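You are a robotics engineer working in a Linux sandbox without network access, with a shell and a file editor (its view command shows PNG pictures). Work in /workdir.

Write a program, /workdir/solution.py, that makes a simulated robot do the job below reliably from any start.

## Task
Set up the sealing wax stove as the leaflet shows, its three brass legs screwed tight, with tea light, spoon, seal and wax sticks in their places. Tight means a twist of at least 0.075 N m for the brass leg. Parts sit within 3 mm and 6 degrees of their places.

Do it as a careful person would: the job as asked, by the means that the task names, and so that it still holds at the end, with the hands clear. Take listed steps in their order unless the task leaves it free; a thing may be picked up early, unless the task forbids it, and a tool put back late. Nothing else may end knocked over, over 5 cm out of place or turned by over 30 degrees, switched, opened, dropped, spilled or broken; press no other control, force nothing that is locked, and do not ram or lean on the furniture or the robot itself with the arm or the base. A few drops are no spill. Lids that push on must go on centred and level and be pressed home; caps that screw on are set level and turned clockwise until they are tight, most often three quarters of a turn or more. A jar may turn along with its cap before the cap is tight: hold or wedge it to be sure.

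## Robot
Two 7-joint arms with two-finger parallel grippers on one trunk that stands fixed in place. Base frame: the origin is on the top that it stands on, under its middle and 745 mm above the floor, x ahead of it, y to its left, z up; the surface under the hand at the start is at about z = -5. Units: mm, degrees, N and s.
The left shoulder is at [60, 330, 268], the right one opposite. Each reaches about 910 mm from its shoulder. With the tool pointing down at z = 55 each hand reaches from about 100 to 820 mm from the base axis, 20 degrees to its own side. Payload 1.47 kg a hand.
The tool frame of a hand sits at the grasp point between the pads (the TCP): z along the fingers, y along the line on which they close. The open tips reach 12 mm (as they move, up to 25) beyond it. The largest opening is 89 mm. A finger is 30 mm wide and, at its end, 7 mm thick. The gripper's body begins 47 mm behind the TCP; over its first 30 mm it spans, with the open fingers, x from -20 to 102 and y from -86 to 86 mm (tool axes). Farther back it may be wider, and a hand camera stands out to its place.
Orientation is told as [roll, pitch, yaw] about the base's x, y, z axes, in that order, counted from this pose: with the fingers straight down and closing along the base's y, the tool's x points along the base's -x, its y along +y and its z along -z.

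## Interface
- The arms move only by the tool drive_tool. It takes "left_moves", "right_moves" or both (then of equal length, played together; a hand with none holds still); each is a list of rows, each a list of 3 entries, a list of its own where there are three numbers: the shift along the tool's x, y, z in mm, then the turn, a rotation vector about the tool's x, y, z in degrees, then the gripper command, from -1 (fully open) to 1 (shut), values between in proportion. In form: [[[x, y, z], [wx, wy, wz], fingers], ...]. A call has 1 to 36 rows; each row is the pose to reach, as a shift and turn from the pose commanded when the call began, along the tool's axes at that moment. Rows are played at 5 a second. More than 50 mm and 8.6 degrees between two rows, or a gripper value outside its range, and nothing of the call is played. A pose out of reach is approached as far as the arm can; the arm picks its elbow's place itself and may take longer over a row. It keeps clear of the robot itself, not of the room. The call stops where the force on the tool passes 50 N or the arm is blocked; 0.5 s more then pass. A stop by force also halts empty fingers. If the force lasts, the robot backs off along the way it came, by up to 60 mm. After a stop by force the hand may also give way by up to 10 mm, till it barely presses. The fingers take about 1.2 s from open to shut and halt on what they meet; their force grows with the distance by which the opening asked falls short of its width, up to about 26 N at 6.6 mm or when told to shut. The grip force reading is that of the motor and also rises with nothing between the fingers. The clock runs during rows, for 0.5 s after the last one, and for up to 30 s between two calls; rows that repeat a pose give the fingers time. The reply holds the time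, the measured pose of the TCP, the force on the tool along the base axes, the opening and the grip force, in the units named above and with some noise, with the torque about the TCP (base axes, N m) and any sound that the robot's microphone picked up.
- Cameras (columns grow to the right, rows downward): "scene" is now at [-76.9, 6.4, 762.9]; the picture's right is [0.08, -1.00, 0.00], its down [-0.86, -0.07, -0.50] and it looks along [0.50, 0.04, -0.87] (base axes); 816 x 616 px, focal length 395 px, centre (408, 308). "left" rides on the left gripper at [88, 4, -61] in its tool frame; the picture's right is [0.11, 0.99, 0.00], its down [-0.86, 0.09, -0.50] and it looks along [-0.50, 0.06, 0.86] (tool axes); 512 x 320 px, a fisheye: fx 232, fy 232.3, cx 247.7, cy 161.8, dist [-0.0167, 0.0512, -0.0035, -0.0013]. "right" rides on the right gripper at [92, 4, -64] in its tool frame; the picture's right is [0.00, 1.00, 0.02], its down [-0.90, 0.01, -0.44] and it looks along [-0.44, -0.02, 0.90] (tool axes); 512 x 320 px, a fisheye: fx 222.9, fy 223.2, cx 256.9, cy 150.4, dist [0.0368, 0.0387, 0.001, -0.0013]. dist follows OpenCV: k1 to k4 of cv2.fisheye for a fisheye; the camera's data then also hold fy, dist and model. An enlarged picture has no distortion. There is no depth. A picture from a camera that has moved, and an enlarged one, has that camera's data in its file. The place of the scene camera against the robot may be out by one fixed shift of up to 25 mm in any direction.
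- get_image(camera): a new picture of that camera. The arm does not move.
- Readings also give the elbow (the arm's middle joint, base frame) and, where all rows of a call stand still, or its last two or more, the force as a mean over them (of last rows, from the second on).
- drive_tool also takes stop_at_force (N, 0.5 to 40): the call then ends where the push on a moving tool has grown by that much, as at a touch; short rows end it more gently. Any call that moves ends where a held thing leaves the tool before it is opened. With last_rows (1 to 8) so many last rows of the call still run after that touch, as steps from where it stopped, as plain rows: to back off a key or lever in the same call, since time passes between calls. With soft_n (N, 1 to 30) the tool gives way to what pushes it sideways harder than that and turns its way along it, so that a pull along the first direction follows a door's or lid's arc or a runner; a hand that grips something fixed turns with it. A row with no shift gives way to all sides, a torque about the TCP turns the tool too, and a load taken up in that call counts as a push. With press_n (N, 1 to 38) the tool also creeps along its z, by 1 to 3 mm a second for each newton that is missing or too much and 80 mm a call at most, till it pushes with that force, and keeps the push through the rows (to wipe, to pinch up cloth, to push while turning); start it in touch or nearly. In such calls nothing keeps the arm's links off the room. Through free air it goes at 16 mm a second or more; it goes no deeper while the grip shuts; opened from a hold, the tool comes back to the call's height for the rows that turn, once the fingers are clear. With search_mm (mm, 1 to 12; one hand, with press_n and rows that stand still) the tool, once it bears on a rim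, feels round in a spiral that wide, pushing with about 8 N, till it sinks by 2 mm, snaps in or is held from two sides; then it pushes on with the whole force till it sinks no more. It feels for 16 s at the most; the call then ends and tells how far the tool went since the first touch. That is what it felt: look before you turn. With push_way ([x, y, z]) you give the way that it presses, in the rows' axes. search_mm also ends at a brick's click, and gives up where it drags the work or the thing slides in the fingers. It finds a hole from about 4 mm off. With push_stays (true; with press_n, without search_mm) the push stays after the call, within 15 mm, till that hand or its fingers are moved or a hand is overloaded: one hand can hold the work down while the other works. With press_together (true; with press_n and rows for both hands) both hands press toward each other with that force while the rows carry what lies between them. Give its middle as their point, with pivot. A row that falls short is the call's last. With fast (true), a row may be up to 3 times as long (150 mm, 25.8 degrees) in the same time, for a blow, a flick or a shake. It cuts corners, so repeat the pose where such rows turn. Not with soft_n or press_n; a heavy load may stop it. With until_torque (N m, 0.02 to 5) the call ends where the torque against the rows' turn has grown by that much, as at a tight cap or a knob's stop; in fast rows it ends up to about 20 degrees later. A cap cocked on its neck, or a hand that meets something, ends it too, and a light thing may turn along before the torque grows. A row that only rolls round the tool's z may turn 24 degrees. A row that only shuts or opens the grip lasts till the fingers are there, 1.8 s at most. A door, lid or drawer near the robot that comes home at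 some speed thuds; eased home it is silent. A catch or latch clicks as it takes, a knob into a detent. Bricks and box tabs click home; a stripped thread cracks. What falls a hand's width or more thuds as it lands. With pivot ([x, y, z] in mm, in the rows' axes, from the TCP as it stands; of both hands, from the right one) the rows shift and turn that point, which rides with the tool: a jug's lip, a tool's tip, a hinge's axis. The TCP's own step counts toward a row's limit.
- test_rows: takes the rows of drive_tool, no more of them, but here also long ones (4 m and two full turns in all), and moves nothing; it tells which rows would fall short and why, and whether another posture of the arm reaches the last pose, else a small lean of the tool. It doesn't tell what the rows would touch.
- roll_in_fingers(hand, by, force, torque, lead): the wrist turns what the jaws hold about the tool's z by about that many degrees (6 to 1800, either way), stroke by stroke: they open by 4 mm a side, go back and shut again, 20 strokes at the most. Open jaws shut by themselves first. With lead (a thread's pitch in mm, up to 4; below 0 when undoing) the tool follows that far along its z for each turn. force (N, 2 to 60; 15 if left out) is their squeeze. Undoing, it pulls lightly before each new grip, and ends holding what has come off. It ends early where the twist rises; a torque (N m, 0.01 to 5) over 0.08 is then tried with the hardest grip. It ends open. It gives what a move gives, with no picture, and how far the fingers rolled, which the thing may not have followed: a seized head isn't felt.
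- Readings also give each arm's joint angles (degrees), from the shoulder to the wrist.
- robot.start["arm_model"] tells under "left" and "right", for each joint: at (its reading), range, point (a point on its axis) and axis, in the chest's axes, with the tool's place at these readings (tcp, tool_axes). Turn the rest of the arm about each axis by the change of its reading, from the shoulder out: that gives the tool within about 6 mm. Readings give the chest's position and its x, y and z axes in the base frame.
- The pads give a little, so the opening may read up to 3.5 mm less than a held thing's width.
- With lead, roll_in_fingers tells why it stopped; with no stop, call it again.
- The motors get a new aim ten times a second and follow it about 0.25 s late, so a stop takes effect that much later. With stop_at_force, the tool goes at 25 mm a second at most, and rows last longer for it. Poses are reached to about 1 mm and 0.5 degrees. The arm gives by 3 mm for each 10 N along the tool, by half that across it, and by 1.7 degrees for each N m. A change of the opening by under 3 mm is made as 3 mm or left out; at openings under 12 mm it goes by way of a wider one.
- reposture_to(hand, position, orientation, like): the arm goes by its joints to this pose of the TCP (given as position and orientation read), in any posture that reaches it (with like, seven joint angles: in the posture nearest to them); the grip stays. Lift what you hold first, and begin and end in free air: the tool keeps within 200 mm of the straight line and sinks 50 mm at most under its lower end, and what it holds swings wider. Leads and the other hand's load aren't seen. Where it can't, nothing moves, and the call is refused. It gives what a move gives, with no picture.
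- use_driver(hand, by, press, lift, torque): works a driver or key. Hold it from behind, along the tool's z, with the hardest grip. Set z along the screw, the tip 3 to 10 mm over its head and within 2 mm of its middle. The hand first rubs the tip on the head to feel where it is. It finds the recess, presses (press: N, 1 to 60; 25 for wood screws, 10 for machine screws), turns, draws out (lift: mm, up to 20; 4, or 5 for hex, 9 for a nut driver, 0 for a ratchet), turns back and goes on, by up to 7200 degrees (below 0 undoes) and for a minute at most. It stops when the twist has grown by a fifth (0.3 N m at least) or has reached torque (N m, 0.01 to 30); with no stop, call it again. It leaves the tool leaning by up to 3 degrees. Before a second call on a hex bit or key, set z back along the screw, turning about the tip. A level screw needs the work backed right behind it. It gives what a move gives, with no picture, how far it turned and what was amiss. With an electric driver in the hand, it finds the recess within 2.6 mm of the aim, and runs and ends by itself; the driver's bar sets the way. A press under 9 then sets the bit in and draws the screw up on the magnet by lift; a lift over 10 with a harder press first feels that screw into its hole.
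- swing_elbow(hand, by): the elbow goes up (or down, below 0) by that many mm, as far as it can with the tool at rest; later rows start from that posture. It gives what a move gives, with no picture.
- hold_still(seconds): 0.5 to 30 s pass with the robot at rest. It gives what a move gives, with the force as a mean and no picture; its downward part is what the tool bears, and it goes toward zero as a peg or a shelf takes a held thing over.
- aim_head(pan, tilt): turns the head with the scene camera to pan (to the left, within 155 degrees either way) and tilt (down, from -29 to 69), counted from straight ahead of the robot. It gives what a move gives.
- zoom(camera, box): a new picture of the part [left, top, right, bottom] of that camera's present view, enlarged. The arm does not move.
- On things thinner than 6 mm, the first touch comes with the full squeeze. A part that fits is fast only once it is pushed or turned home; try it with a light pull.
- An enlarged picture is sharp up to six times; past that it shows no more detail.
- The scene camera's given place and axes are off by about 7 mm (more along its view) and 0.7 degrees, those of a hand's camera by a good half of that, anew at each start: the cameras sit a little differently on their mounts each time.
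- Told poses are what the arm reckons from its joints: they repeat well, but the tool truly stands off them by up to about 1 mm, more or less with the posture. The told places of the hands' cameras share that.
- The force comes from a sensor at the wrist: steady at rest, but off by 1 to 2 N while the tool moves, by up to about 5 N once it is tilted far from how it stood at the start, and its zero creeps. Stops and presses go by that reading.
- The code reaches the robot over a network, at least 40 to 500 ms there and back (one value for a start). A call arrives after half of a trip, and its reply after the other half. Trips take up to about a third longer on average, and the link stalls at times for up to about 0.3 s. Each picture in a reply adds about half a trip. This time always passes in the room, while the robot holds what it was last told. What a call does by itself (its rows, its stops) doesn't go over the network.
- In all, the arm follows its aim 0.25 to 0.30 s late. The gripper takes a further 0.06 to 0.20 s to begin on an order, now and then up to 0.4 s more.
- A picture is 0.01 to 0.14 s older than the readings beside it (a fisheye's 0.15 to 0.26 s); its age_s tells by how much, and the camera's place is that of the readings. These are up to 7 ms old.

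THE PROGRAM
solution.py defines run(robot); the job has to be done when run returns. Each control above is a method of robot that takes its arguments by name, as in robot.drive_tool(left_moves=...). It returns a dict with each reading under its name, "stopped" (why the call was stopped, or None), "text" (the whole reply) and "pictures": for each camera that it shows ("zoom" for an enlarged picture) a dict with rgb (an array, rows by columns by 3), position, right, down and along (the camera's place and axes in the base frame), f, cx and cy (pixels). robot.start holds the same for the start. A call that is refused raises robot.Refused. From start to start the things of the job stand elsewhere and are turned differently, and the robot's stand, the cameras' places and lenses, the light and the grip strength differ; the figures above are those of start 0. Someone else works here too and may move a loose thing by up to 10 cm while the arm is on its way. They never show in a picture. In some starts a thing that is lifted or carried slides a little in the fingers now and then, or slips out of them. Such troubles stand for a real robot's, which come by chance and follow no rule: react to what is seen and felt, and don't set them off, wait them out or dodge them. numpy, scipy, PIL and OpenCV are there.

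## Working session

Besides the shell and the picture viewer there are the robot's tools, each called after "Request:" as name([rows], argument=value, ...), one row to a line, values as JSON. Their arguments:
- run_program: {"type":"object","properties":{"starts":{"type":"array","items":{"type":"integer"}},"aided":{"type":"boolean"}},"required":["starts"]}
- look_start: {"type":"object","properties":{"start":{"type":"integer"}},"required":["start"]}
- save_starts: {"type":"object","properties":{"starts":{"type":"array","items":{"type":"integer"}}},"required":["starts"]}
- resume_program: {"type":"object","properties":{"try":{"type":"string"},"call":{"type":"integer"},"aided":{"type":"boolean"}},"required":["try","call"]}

Start 0 reads:
time_s: 0.0
left_position: [404.0, 226.1, 313.6]
left_orientation: [0.0, 0.0, 0.0]
left_force: [0.0, 0.0, 0.0]
left_torque: [0.0, 0.0, 0.0]
left_grip_width: 88.7
left_gripper_force: 0.2
left_joint angles: [57.7, -28.7, -32.2, 125.2, -15.1, 80.0, -148.6]
left_elbow: [28.8, 431.1, 546.0]
right_position: [355.5, -164.9, 358.3]
right_orientation: [-0.1, -0.1, -0.1]
right_force: [0.0, 0.0, 0.0]
right_torque: [0.0, 0.0, 0.0]
right_grip_width: 88.7
right_gripper_force: 0.1
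right_joint angles: [61.2, -29.9, -23.3, 120.7, -11.5, 87.2, -138.7]
right_elbow: [28.0, -430.9, 546.0]
chest position: [0.0, -0.1, 267.8]
chest axes: [[1.0, 0.0, 0.0], [0.0, 1.0, 0.0], [0.0, 0.0, 1.0]]
head pan, tilt: [4.4, 59.9]
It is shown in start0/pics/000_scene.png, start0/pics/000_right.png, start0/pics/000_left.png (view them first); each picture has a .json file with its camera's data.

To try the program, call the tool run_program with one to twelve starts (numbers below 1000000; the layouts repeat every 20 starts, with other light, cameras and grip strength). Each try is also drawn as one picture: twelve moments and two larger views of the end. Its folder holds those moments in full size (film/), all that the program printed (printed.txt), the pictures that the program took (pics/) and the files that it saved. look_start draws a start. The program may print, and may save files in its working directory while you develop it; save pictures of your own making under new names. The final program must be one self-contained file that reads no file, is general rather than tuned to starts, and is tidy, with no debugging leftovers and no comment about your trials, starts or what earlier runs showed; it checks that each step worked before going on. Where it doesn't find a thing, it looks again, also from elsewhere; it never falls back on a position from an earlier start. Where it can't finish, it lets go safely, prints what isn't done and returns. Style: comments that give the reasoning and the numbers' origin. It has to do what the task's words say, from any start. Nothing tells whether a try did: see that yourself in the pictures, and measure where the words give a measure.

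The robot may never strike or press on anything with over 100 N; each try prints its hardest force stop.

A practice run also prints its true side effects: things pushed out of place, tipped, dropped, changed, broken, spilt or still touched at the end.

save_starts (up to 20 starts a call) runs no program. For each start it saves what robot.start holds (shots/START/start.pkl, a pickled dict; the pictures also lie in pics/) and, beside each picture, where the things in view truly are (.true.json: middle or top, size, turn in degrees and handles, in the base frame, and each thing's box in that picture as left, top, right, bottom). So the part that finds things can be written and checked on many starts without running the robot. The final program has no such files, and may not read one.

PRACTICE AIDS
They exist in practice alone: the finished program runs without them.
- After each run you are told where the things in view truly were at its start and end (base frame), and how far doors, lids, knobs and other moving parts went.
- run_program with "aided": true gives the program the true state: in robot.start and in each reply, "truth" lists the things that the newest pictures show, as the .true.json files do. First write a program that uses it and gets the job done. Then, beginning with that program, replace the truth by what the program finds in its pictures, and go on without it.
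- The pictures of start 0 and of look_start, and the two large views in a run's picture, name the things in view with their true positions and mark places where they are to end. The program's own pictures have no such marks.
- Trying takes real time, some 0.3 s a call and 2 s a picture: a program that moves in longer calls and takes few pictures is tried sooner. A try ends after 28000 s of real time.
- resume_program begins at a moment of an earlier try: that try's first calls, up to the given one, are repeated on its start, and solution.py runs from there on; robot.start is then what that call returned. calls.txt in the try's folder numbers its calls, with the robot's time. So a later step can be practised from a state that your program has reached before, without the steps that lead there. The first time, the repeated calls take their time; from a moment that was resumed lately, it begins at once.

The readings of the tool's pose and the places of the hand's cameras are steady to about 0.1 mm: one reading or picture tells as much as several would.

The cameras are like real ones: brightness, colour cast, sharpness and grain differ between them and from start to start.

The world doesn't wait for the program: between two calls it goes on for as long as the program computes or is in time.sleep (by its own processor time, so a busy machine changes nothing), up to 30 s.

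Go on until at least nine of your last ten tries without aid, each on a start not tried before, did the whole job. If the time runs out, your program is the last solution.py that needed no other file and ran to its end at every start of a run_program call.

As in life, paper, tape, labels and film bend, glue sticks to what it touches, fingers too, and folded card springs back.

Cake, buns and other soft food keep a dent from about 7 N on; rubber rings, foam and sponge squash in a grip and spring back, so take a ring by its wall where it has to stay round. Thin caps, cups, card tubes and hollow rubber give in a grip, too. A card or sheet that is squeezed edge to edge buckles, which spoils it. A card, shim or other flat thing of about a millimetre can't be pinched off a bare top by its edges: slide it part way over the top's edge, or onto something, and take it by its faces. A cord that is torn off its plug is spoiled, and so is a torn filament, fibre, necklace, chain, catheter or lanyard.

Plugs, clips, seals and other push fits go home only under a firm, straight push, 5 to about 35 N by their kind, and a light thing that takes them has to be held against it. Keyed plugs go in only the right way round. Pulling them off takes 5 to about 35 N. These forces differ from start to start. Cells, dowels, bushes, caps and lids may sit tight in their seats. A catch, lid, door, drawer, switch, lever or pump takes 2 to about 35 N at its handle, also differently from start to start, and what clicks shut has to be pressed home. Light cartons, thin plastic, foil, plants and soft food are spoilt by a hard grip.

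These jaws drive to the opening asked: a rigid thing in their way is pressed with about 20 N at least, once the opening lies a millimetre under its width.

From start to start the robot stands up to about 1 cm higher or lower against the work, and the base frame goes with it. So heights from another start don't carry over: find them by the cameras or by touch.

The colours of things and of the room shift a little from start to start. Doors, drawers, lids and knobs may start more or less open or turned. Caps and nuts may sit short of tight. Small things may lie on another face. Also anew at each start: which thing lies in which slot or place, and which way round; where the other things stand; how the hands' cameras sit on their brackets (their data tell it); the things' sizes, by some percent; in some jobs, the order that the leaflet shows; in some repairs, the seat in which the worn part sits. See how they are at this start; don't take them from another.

```bash
cd /workdir; ls -laR . | head -50; cat start0/pics/*.json; nproc; python3 -c "import cv2, scipy, numpy; print(cv2.__version__, scipy.__version__, numpy.__version__)"; pip list 2>/dev/null
```

```text
.:
total 16
drwxr-xr-x  4 agent agent 4096 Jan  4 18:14 .
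drwxr-xr-x 22 root  root  4096 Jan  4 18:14 ..
drwxr-xr-x  2 agent agent 4096 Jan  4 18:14 pics
drwxr-xr-x  3 agent agent 4096 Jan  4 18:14 start0

./pics:
total 8
drwxr-xr-x 2 agent agent 4096 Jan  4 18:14 .
drwxr-xr-x 4 agent agent 4096 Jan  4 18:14 ..

./start0:
total 12
drwxr-xr-x 3 agent agent 4096 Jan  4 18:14 .
drwxr-xr-x 4 agent agent 4096 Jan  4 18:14 ..
drwxr-xr-x 2 agent agent 4096 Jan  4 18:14 pics

./start0/pics:
total 1116
drwxr-xr-x 2 agent agent   4096 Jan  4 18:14 .
drwxr-xr-x 3 agent agent   4096 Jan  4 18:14 ..
-rw-r--r-- 1 agent agent    271 Jan  1  1970 000_left.json
-rw-r--r-- 1 agent agent 222392 Jan  1  1970 000_left.png
-rw-r--r-- 1 agent agent    270 Jan  1  1970 000_right.json
-rw-r--r-- 1 agent agent 214305 Jan  1  1970 000_right.png
-rw-r--r-- 1 agent agent    192 Jan  1  1970 000_scene.json
-rw-r--r-- 1 agent agent 679440 Jan  1  1970 000_scene.png
{"position": [316.4, 228.8, 373.8], "right": [-0.1098, 0.994, 0.0015], "down": [0.8597, 0.0942, 0.502], "along": [0.4988, 0.0564, -0.8649], "f": 232.0, "cx": 247.7, "cy": 161.8, "fy": 232.3, "dist": [-0.0167, 0.0512, -0.0035, -0.0013], "model": "fisheye", "age_s": 0.185}{"position": [263.2, -160.3, 422.3], "right": [0.002, 0.9997, -0.026], "down": [0.8974, 0.0097, 0.4411], "along": [0.4412, -0.0242, -0.8971], "f": 222.9, "cx": 256.9, "cy": 150.4, "fy": 223.2, "dist": [0.0368, 0.0387, 0.001, -0.0013], "model": "fisheye", "age_s": 0.237}{"position": [-76.9, 6.4, 762.9], "right": [0.0769, -0.997, 0.0], "down": [-0.8628, -0.0665, -0.5011], "along": [0.4996, 0.0385, -0.8654], "f": 395.2, "cx": 408.0, "cy": 308.0, "age_s": 0.037}2
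4.12.0 1.16.1 2.3.5
```

View /workdir/start0/pics/000_scene.png

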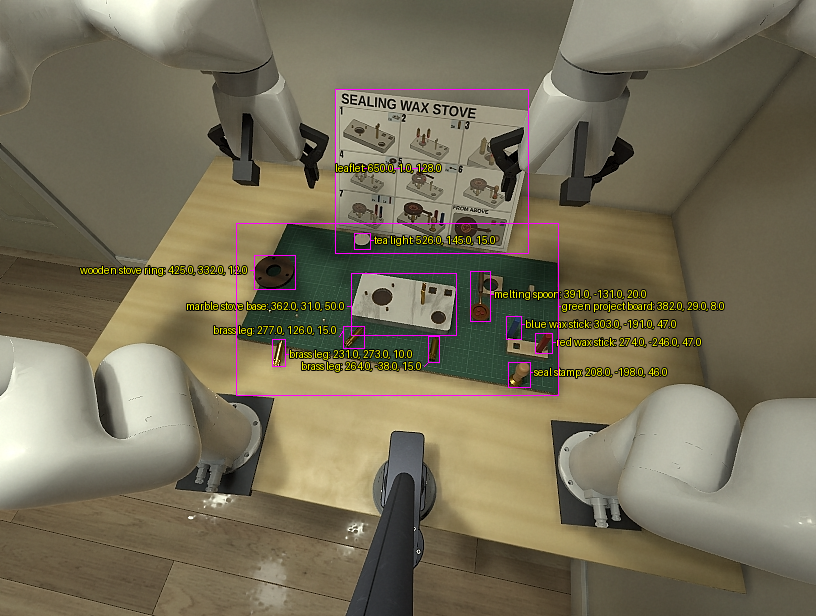

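View /workdir/start0/pics/000_right.png

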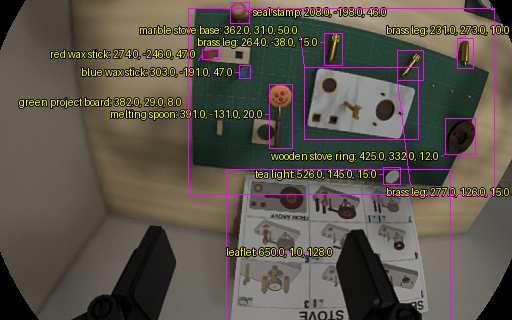

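View /workdir/start0/pics/000_left.png

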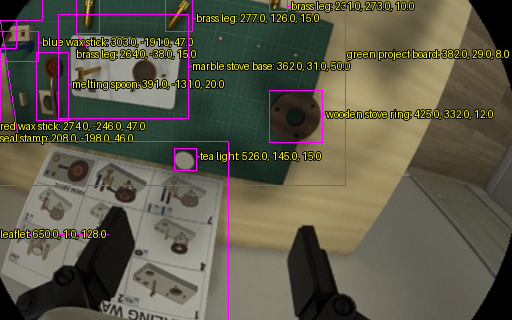

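Request:
save_starts(starts=[0,1,2,3,4,5,6,7,8,9,10,11,12,13,14,15,16,17,18,19])

```text
shots/0: start.pkl, pics/000_scene.true.json, pics/000_right.true.json, pics/000_left.true.json
shots/1: start.pkl, pics/000_scene.true.json, pics/000_right.true.json, pics/000_left.true.json
shots/2: start.pkl, pics/000_scene.true.json, pics/000_right.true.json, pics/000_left.true.json
shots/3: start.pkl, pics/000_scene.true.json, pics/000_right.true.json, pics/000_left.true.json
shots/4: start.pkl, pics/000_scene.true.json, pics/000_right.true.json, pics/000_left.true.json
shots/5: start.pkl, pics/000_scene.true.json, pics/000_right.true.json, pics/000_left.true.json
shots/6: start.pkl, pics/000_scene.true.json, pics/000_right.true.json, pics/000_left.true.json
shots/7: start.pkl, pics/000_scene.true.json, pics/000_right.true.json, pics/000_left.true.json
shots/8: start.pkl, pics/000_scene.true.json, pics/000_right.true.json, pics/000_left.true.json
shots/9: start.pkl, pics/000_scene.true.json, pics/000_right.true.json, pics/000_left.true.json
shots/10: start.pkl, pics/000_scene.true.json, pics/000_right.true.json, pics/000_left.true.json
shots/11: start.pkl, pics/000_scene.true.json, pics/000_right.true.json, pics/000_left.true.json
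shots/12: start.pkl, pics/000_scene.true.json, pics/000_right.true.json, pics/000_left.true.json
shots/13: start.pkl, pics/000_scene.true.json, pics/000_right.true.json, pics/000_left.true.json
shots/14: start.pkl, pics/000_scene.true.json, pics/000_right.true.json, pics/000_left.true.json
shots/15: start.pkl, pics/000_scene.true.json, pics/000_right.true.json, pics/000_left.true.json
shots/16: start.pkl, pics/000_scene.true.json, pics/000_right.true.json, pics/000_left.true.json
shots/17: start.pkl, pics/000_scene.true.json, pics/000_right.true.json, pics/000_left.true.json
shots/18: start.pkl, pics/000_scene.true.json, pics/000_right.true.json, pics/000_left.true.json
shots/19: start.pkl, pics/000_scene.true.json, pics/000_right.true.json, pics/000_left.true.json
```

```bash
cd /workdir; cat > solution.py <<'E'
import numpy as np
def run(robot):
    print(robot.start.keys())
    print(robot.start['text'])
    print(robot.start['arm_model'])
    print(robot.start.get('truth'))
    r=robot.drive_tool(right_moves=[[[0,-40*i,0],[0,0,0],-1] for i in range(1,5)])
    print(r['text'])
    for b in ([330,85,535,255],[335,100,435,175],[400,105,500,180],[430,110,530,185],[335,150,435,225],[400,150,500,225],[335,180,435,255],[420,180,520,255],[345,260,465,345],[460,260,560,335],[480,310,580,395],[240,240,340,315],[260,315,370,385]):
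        r=robot.zoom(camera='scene',box=b)
    print(r['text'], r.keys(), {k:v for k,v in r['pictures']['zoom'].items() if k!='rgb'}, r['pictures']['zoom']['rgb'].shape)
E
```

```text
(no output)
```

Request:
run_program(starts=[0], aided=true)

```text
start 0: the program ran to its end; ended at 6 s after 14 calls; force stops 0; side effects: none; picture: runs/002_start0/film.png
truly, at the start (base frame, mm): red wax stick middle [274.0, -246.0, 47.0], turned -91.0 degrees; blue wax stick middle [303.0, -191.0, 47.0], turned 164.0 degrees; tea light middle [526.0, 145.0, 15.0], turned 70.0 degrees; wooden stove ring middle [425.0, 332.0, 12.0], turned 74.0 degrees; melting spoon middle [391.0, -131.0, 20.0], turned -2.0 degrees; seal stamp middle [208.0, -198.0, 46.0], turned 1.0 degrees; brass leg middle [231.0, 273.0, 10.0], turned 170.0 degrees; brass leg middle [277.0, 126.0, 15.0], turned 58.0 degrees; brass leg middle [264.0, -38.0, 15.0], turned 82.0 degrees; marble stove base middle [362.0, 31.0, 50.0], turned -96.0 degrees; green project board middle [382.0, 29.0, 8.0], turned -96.0 degrees; leaflet middle [650.0, 1.0, 128.0], turned -96.0 degrees
truly, at the end (base frame, mm): red wax stick middle [274.0, -246.0, 47.0], turned -91.0 degrees; blue wax stick middle [303.0, -191.0, 47.0], turned 164.0 degrees; tea light middle [526.0, 145.0, 15.0], turned 70.0 degrees; wooden stove ring middle [425.0, 332.0, 12.0], turned 74.0 degrees; melting spoon middle [391.0, -131.0, 20.0], turned -2.0 degrees; seal stamp middle [208.0, -198.0, 46.0], turned 1.0 degrees; brass leg middle [231.0, 273.0, 10.0], turned 170.0 degrees; brass leg middle [277.0, 126.0, 15.0], turned 58.0 degrees; brass leg middle [264.0, -38.0, 15.0], turned 82.0 degrees; marble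 stove base middle [362.0, 31.0, 50.0], turned -96.0 degrees; green project board middle [382.0, 29.0, 8.0], turned -96.0 degrees; leaflet middle [650.0, 1.0, 128.0], turned -96.0 degrees
g spoon', 'centre': [391.0, -131.0, 20.0], 'size': [120.0, 42.0, 23.0], 'yaw': -2.0, 'tilt': 2, 'foot_top_z': [7.0, 34.0]}, {'name': 'seal stamp', 'centre': [208.0, -198.0, 46.0], 'size': [25.0, 25.0, 77.0], 'yaw': 1.0, 'tilt': 0, 'foot_top_z': [7.0, 85.0]}, {'name': 'brass leg', 'centre': [231.0, 273.0, 10.0], 'size': [15.0, 15.0, 54.0], 'yaw': 170.0, 'tilt': 74, 'foot_top_z': [-5.0, 25.0]}, {'name': 'brass leg', 'centre': [277.0, 126.0, 15.0], 'size': [15.0, 15.0, 54.0], 'yaw': 58.0, 'tilt': 90, 'foot_top_z': [5.0, 25.0]}, {'name': 'brass leg', 'centre': [264.0, -38.0, 15.0], 'size': [15.0, 15.0, 54.0], 'yaw': 82.0, 'tilt': 90, 'foot_top_z': [5.0, 25.0]}, {'name': 'marble stove base', 'centre': [362.0, 31.0, 50.0], 'size': [208.0, 109.0, 85.0], 'yaw': -96.0, 'tilt': 0, 'foot_top_z': [7.0, 92.0]}, {'name': 'green project board', 'centre': [382.0, 29.0, 8.0], 'size': [655.0, 318.0, 26.0], 'yaw': -96.0, 'tilt': 0, 'foot_top_z': [-5.0, 21.0]}, {'name': 'leaflet', 'centre': [650.0, 1.0, 128.0], 'size': [420.0, 193.0, 265.0], 'yaw': -96.0, 'tilt': 0, 'foot_top_z': [-5.0, 261.0]}]
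time_s: 1.9
left_position: [404.0, 226.2, 313.6]
left_orientation: [0.1, 0.0, 0.0]
left_force: [0.1, -0.1, -0.1]
left_torque: [0.01, 0.01, -0.01]
left_grip_width: 88.7
left_gripper_force: 0.1
left_joint angles: [57.7, -28.6, -32.2, 125.2, -15.1, 80.0, -148.6]
left_elbow: [28.8, 431.1, 546.0]
right_position: [356.6, -199.8, 358.1]
right_orientation: [-0.3, -0.2, 0.0]
right_force: [0.2, 0.2, 0.3]
right_torque: [-0.03, 0.02, 0.0]
right_grip_width: 88.7
right_gripper_force: 0.1
right_joint angles: [52.9, -32.2, -20.5, 122.8, -11.1, 87.8, -144.3]
right_elbow: [4.8, -433.1, 542.0]
right joints allow a turn about the tool's z of: [360.0, -100.0]
the right forearm leant on something, up to 62 N
chest position: [0.0, -0.1, 267.8]
chest axes: [[1.0, 0.0, 0.0], [0.0, 1.0, 0.0], [0.0, 0.0, 1.0]]
head pan, tilt: [4.4, 59.9]
hardest press of base, trunk or arm so far: 52 N
stops so far: 1
stopped in row 3 (right hand): the arm was blocked (forearm on something outside); the commanded pose is now the measured one
7.42 times; it has an f, cx and cy of its own dict_keys(['stopped', 'text', '7.42 times; it has an f, cx and cy of its own', 'truth', 'pictures']) {'position': array([-76.9,   6.4, 762.9]), 'right': array([ 0.0769, -0.997 ,  0.    ]), 'down': array([-0.8628, -0.0665, -0.5011]), 'along': array([ 0.4996,  0.0385, -0.8654]), 'f': 2931.5, 'cx': 1097.9, 'cy': -3.6, 'age_s': 0.035} (616, 816, 3)
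```

```bash
cd /workdir; ls -R runs/002_start0; cat runs/002_start0/printed.txt | head -c 7000; cat runs/002_start0/calls.txt; cat shots/0/pics/000_scene.true.json
```

```text
runs/002_start0:
calls.txt
film
film.png
pics
printed.txt
solution.py

runs/002_start0/film:
00_0s.png
01_0s.png
02_0s.png
03_5s.png
04_5s.png
05_5s.png
06_5s.png
07_5s.png
08_5s.png
09_6s.png
10_6s.png
11_6s.png

runs/002_start0/pics:
000_left.json
000_left.png
000_right.json
000_right.png
000_scene.json
000_scene.png
002_zoom.json
002_zoom.png
003_zoom.json
003_zoom.png
004_zoom.json
004_zoom.png
005_zoom.json
005_zoom.png
006_zoom.json
006_zoom.png
007_zoom.json
007_zoom.png
008_zoom.json
008_zoom.png
009_zoom.json
009_zoom.png
010_zoom.json
010_zoom.png
011_zoom.json
011_zoom.png
012_zoom.json
012_zoom.png
013_zoom.json
013_zoom.png
015_zoom.json
015_zoom.png
dict_keys(['stopped', 'text', 'time_s', 'left_position', 'left_orientation', 'left_force', 'left_torque', 'left_grip_width', 'left_gripper_force', 'left_joint angles', 'left_elbow', 'right_position', 'right_orientation', 'right_force', 'right_torque', 'right_grip_width', 'right_gripper_force', 'right_joint angles', 'right_elbow', 'chest position', 'chest axes', 'head pan, tilt', 'truth', 'pictures', 'arm_model'])
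time_s: 0.0
left_position: [404.0, 226.1, 313.6]
left_orientation: [0.0, 0.0, 0.0]
left_force: [0.0, 0.0, 0.0]
left_torque: [0.0, 0.0, 0.0]
left_grip_width: 88.7
left_gripper_force: 0.2
left_joint angles: [57.7, -28.7, -32.2, 125.2, -15.1, 80.0, -148.6]
left_elbow: [28.8, 431.1, 546.0]
right_position: [355.5, -164.9, 358.3]
right_orientation: [-0.1, -0.1, -0.1]
right_force: [0.0, 0.0, 0.0]
right_torque: [0.0, 0.0, 0.0]
right_grip_width: 88.7
right_gripper_force: 0.1
right_joint angles: [61.2, -29.9, -23.3, 120.7, -11.5, 87.2, -138.7]
right_elbow: [28.0, -430.9, 546.0]
chest position: [0.0, -0.1, 267.8]
chest axes: [[1.0, 0.0, 0.0], [0.0, 1.0, 0.0], [0.0, 0.0, 1.0]]
head pan, tilt: [4.4, 59.9]
{'left': {'at': [57.69, -28.65, -32.24, 125.16, -15.12, 79.98, -148.63], 'range': [[-175.0, 175.0], [-116.0, 118.0], [-175.0, 175.0], [-3.0, 181.0], [-175.0, 175.0], [-95.0, 178.0], [-175.0, 175.0]], 'point': [[60.0, 330.0, 0.0], [60.0, 330.0, 0.0], [-15.1, 448.7, 257.2], [29.4, 430.8, 278.4], [338.9, 265.4, 292.6], [338.9, 265.4, 292.6], [403.8, 225.9, 195.7]], 'axis': [[0.0, 0.0, -1.0], [0.8452, 0.5345, 0.0], [0.2563, -0.4053, -0.8776], [0.4646, 0.8478, -0.2558], [-0.8406, 0.5131, 0.1737], [0.5212, 0.8534, 0.0012], [-0.0009, -0.0008, 1.0]], 'slides': [False, False, False, False, False, False, False], 'tcp': [404.0, 226.0, 45.9], 'tool_axes': [[-1.0, 0.0007, -0.0009], [0.0007, 1.0, 0.0008], [0.0009, 0.0008, -1.0]]}, 'right': {'at': [61.17, -29.86, -23.32, 120.69, -11.46, 87.16, -138.68], 'range': [[-175.0, 175.0], [-116.0, 118.0], [-175.0, 175.0], [-3.0, 181.0], [-175.0, 175.0], [-95.0, 178.0], [-175.0, 175.0]], 'point': [[60.0, -330.0, 0.0], [60.0, -330.0, 0.0], [-10.3, -457.8, 254.2], [28.0, -431.2, 278.2], [298.2, -214.7, 337.0], [298.2, -214.7, 337.0], [355.4, -164.7, 240.0]],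 'axis': [[0.0, 0.0, 1.0], [-0.876, 0.4823, 0.0], [-0.2401, -0.4361, 0.8673], [-0.6389, 0.7436, 0.1971], [0.751, 0.6584, -0.0496], [-0.6593, 0.7519, -0.0014], [0.0009, -0.0011, -1.0]], 'slides': [False, False, False, False, False, False, False], 'tcp': [355.6, -164.8, 90.3], 'tool_axes': [[-1.0, 0.0013, -0.0009], [0.0013, 1.0, -0.001], [0.0009, -0.0011, -1.0]]}}
[{'name': 'red wax stick', 'centre': [274.0, -246.0, 47.0], 'size': [11.0, 11.0, 79.0], 'yaw': -91.0, 'tilt': 0, 'foot_top_z': [7.0, 87.0]}, {'name': 'blue wax stick', 'centre': [303.0, -191.0, 47.0], 'size': [11.0, 11.0, 79.0], 'yaw': 164.0, 'tilt': 0, 'foot_top_z': [7.0, 87.0]}, {'name': 'tea light', 'centre': [526.0, 145.0, 15.0], 'size': [38.0, 38.0, 16.0], 'yaw': 70.0, 'tilt': 0, 'foot_top_z': [7.0, 23.0]}, {'name': 'wooden stove ring', 'centre': [425.0, 332.0, 12.0], 'size': [89.0, 89.0, 10.0], 'yaw': 74.0, 'tilt': 0, 'foot_top_z': [7.0, 17.0]}, {'name': 'melting spoon', 'centre': [391.0, -131.0, 20.0], 'size': [120.0, 42.0, 23.0], 'yaw': -2.0, 'tilt': 2, 'foot_top_z': [7.0, 34.0]}, {'name': 'seal stamp', 'centre': [208.0, -198.0, 46.0], 'size': [25.0, 25.0, 77.0], 'yaw': 1.0, 'tilt': 0, 'foot_top_z': [7.0, 85.0]}, {'name': 'brass leg', 'centre': [231.0, 273.0, 10.0], 'size': [15.0, 15.0, 54.0], 'yaw': 170.0, 'tilt': 74, 'foot_top_z': [-5.0, 25.0]}, {'name': 'brass leg', 'centre': [277.0, 126.0, 15.0], 'size': [15.0, 15.0, 54.0], 'yaw': 58.0, 'tilt': 90, 'foot_top_z': [5.0, 25.0]}, {'name': 'brass leg', 'centre': [264.0, -38.0, 15.0], 'size': [15.0, 15.0, 54.0], 'yaw': 82.0, 'tilt': 90, 'foot_top_z': [5.0, 25.0]}, {'name': 'marble stove base', 'centre': [362.0, 31.0, 50.0], 'size': [208.0, 109.0, 85.0], 'yaw': -96.0, 'tilt': 0, 'foot_top_z': [7.0, 92.0]}, {'name': 'green project board', 'centre': [382.0, 29.0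, 8.0], 'size': [655.0, 318.0, 26.0], 'yaw': -96.0, 'tilt': 0, 'foot_top_z': [-5.0, 21.0]}, {'name': 'leaflet', 'centre': [650.0, 1.0, 128.0], 'size': [420.0, 193.0, 265.0], 'yaw': -96.0, 'tilt': 0, 'foot_top_z': [-5.0, 261.0]}]
time_s: 1.9
left_position: [404.0, 226.2, 313.6]
left_orientation: [0.1, 0.0, 0.0]
left_force: [0.1, -0.1, -0.1]
left_torque: [0.01, 0.01, -0.01]
left_grip_width: 88.7
left_gripper_force: 0.1
left_joint angles: [57.7, -28.6, -32.2, 125.2, -15.1, 80.0, -148.6]
left_elbow: [28.8, 431.1, 546.0]
right_position: [356.6, -199.8, 358.1]
right_orientation: [-0.3, -0.2, 0.0]
right_force: [0.2, 0.2, 0.3]
right_torque: [-0.03, 0.02, 0.0]
right_grip_width: 88.7
right_gripper_force: 0.1
right_joint angles: [52.9, -32.2, -20.5, 122.8, -11.1, 87.8, -144.3]
right_elbow: [4.8, -433.1, 542.0]
right joints allow a turn about the tool's z of: [360.0, -100.0]
the right forearm leant on something, up to 62 N
chest position: [0.0, -0.1, 267.8]
chest axes: [[1.0, 0.0, 0.0], [0.0, 1.0, 0.0], [0.0, 0.0, 1.0]]
head pan, tilt: [4.4, 59.9]
hardest press of base, trunk or arm so far: 52 N
stops so far: 1
stopped in row 3 (right hand): the arm was blocked (forearm on something outside); the commanded pose is now the measured one
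7.42 times; it has an f, cx and cy of its own dict_keys(['stopped', 'text', '7.42 times; it has an f, cx and cy of its own', 'truth', 'pictures']) {'position': array([-76.9,   6.4, 762.9]), 'right': array([ 0.0769, -0.997 ,  0.    ]), 'down': array([-0.8628, -0.0665, -0.5011]), 'along': array([ 0.4996,  0.0385, -0.8654]), 'f': 2931.5, 'cx': 1097.9, 'cy': -3.6, 'age_s': 0.035} (616, 816, 3)
1 1.9 s drive_tool
2 2.1 s zoom
3 2.4 s zoom
4 2.6 s zoom
5 2.9 s zoom
6 3.2 s zoom
7 3.5 s zoom
8 3.7 s zoom
9 4.0 s zoom
10 4.3 s zoom
11 4.6 s zoom
12 4.8 s zoom
13 5.1 s zoom
14 5.4 s zoom
{"time_s": 0.0, "things": [{"name": "red wax stick", "centre": [274.0, -246.0, 47.0], "size": [11.0, 11.0, 79.0], "yaw": -91.0, "tilt": 0, "foot_top_z": [7.0, 87.0], "box": [535, 333, 552, 353]}, {"name": "blue wax stick", "centre": [303.0, -191.0, 47.0], "size": [11.0, 11.0, 79.0], "yaw": 164.0, "tilt": 0, "foot_top_z": [7.0, 87.0], "box": [506, 316, 521, 339]}, {"name": "tea light", "centre": [526.0, 145.0, 15.0], "size": [38.0, 38.0, 16.0], "yaw": 70.0, "tilt": 0, "foot_top_z": [7.0, 23.0], "box": [354, 233, 370, 249]}, {"name": "wooden stove ring", "centre": [425.0, 332.0, 12.0], "size": [89.0, 89.0, 10.0], "yaw": 74.0, "tilt": 0, "foot_top_z": [7.0, 17.0], "box": [254, 255, 295, 289]}, {"name": "melting spoon", "centre": [391.0, -131.0, 20.0], "size": [120.0, 42.0, 23.0], "yaw": -2.0, "tilt": 2, "foot_top_z": [7.0, 34.0], "box": [470, 271, 490, 321]}, {"name": "seal stamp", "centre": [208.0, -198.0, 46.0], "size": [25.0, 25.0, 77.0], "yaw": 1.0, "tilt": 0, "foot_top_z": [7.0, 85.0], "box": [508, 362, 530, 387]}, {"name": "brass leg", "centre": [231.0, 273.0, 10.0], "size": [15.0, 15.0, 54.0], "yaw": 170.0, "tilt": 74, "foot_top_z": [-5.0, 25.0], "box": [272, 339, 285, 366]}, {"name": "brass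 leg", "centre": [277.0, 126.0, 15.0], "size": [15.0, 15.0, 54.0], "yaw": 58.0, "tilt": 90, "foot_top_z": [5.0, 25.0], "box": [343, 326, 364, 348]}, {"name": "brass leg", "centre": [264.0, -38.0, 15.0], "size": [15.0, 15.0, 54.0], "yaw": 82.0, "tilt": 90, "foot_top_z": [5.0, 25.0], "box": [428, 336, 439, 362]}, {"name": "marble stove base", "centre": [362.0, 31.0, 50.0], "size": [208.0, 109.0, 85.0], "yaw": -96.0, "tilt": 0, "foot_top_z": [7.0, 92.0], "box": [351, 273, 456, 335]}, {"name": "green project board", "centre": [382.0, 29.0, 8.0], "size": [655.0, 318.0, 26.0], "yaw": -96.0, "tilt": 0, "foot_top_z": [-5.0, 21.0], "box": [236, 223, 558, 395]}, {"name": "leaflet", "centre": [650.0, 1.0, 128.0], "size": [420.0, 193.0, 265.0], "yaw": -96.0, "tilt": 0, "foot_top_z": [-5.0, 261.0], "box": [335, 89, 528, 253]}]}
```

View /workdir/runs/002_start0/film.png

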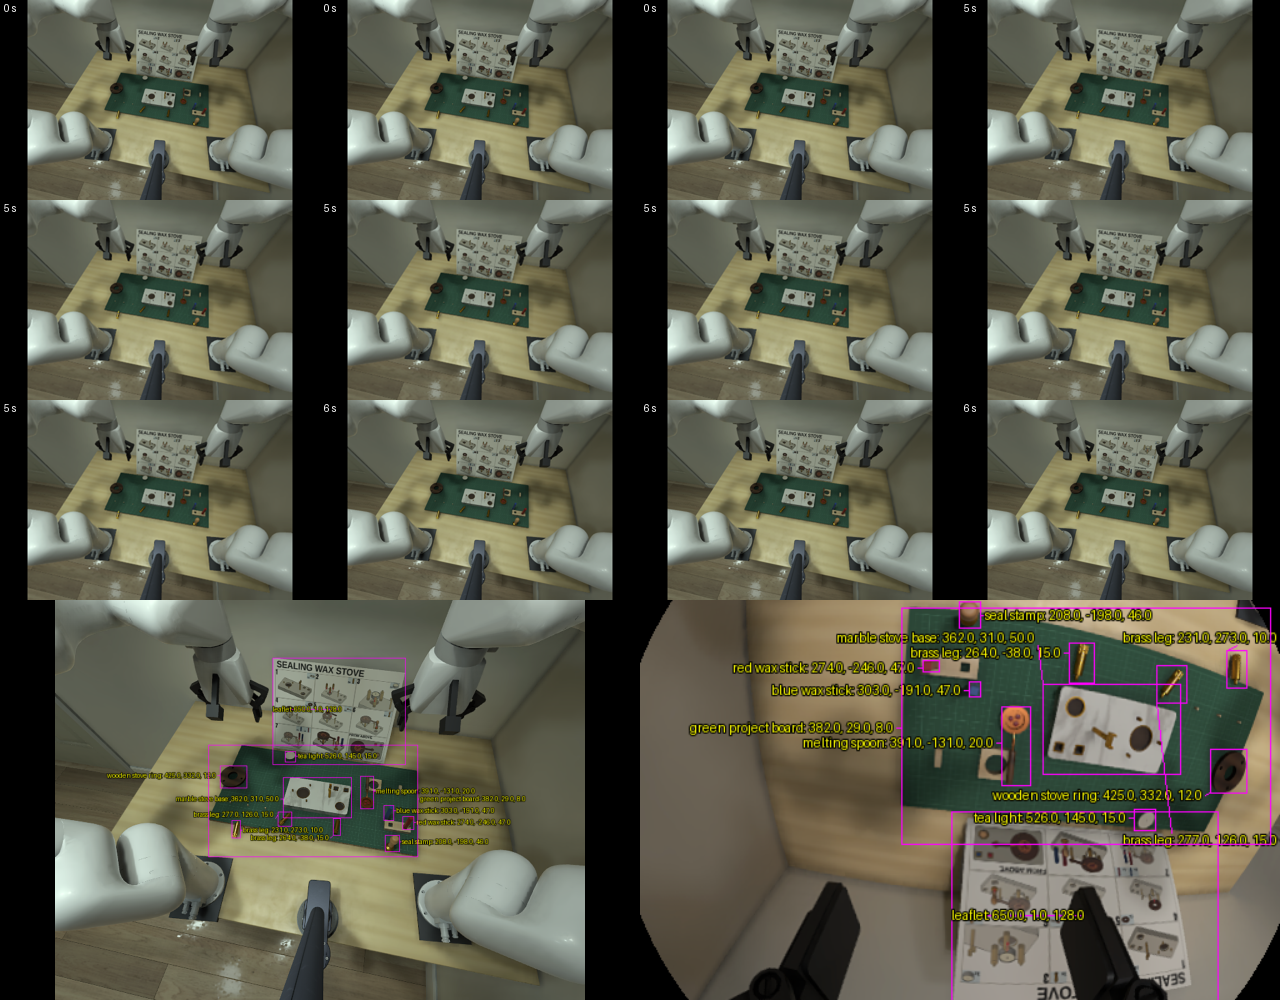

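View /workdir/runs/002_start0/pics/002_zoom.png

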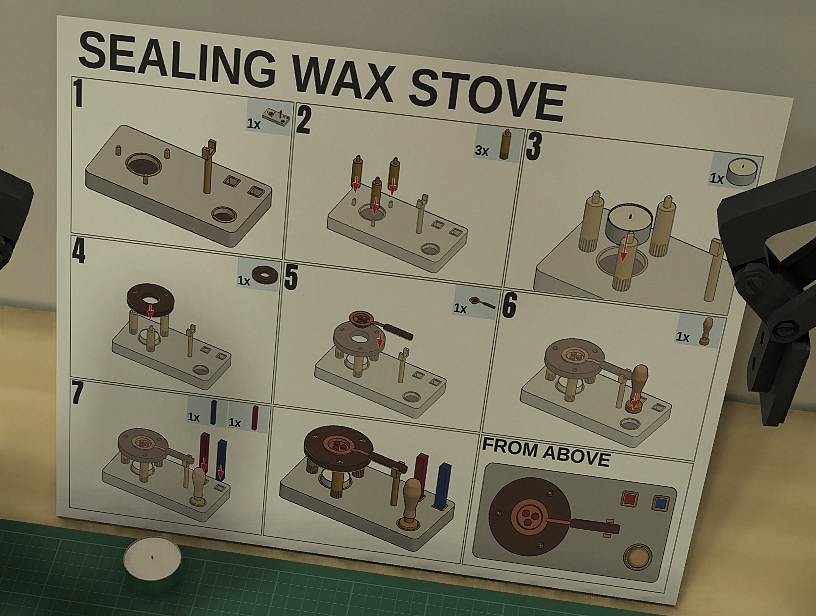

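```bash
cd /workdir; cat > mont.py <<'E'
import sys, cv2, numpy as np
def mont(ims, cols, out, w=None, labels=None):
    ims=[cv2.imread(i) if isinstance(i,str) else i for i in ims]
    if w: ims=[cv2.resize(i,(w,int(i.shape[0]*w/i.shape[1])),interpolation=cv2.INTER_AREA if w<i.shape[1] else cv2.INTER_CUBIC) for i in ims]
    H=max(i.shape[0] for i in ims); W=max(i.shape[1] for i in ims)
    rows=(len(ims)+cols-1)//cols
    M=np.zeros((rows*H,cols*W,3),np.uint8)
    for k,i in enumerate(ims):
        if i.ndim==2: i=cv2.cvtColor(i,cv2.COLOR_GRAY2BGR)
        M[k//cols*H:k//cols*H+i.shape[0],k%cols*W:k%cols*W+i.shape[1]]=i
        if labels: cv2.putText(M,str(labels[k]),(k%cols*W+4,k//cols*H+16),0,0.5,(0,255,255),1)
    cv2.imwrite(out,M)
if __name__=='__main__':
    f=sys.argv[4:]
    mont(f,int(sys.argv[2]),sys.argv[1],int(sys.argv[3]) or None,['/'.join(x.split('/')[-3::2]) for x in f])
E
p=runs/002_start0/pics; python3 mont.py /tmp/a.png 2 0 $p/003_zoom.png $p/005_zoom.png $p/006_zoom.png $p/007_zoom.png; python3 mont.py /tmp/b.png 2 0 $p/008_zoom.png $p/009_zoom.png $p/010_zoom.png $p/011_zoom.png;  python3 mont.py /tmp/c.png 2 0 $p/012_zoom.png $p/013_zoom.png $p/015_zoom.png
```

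```text
(no output)
```

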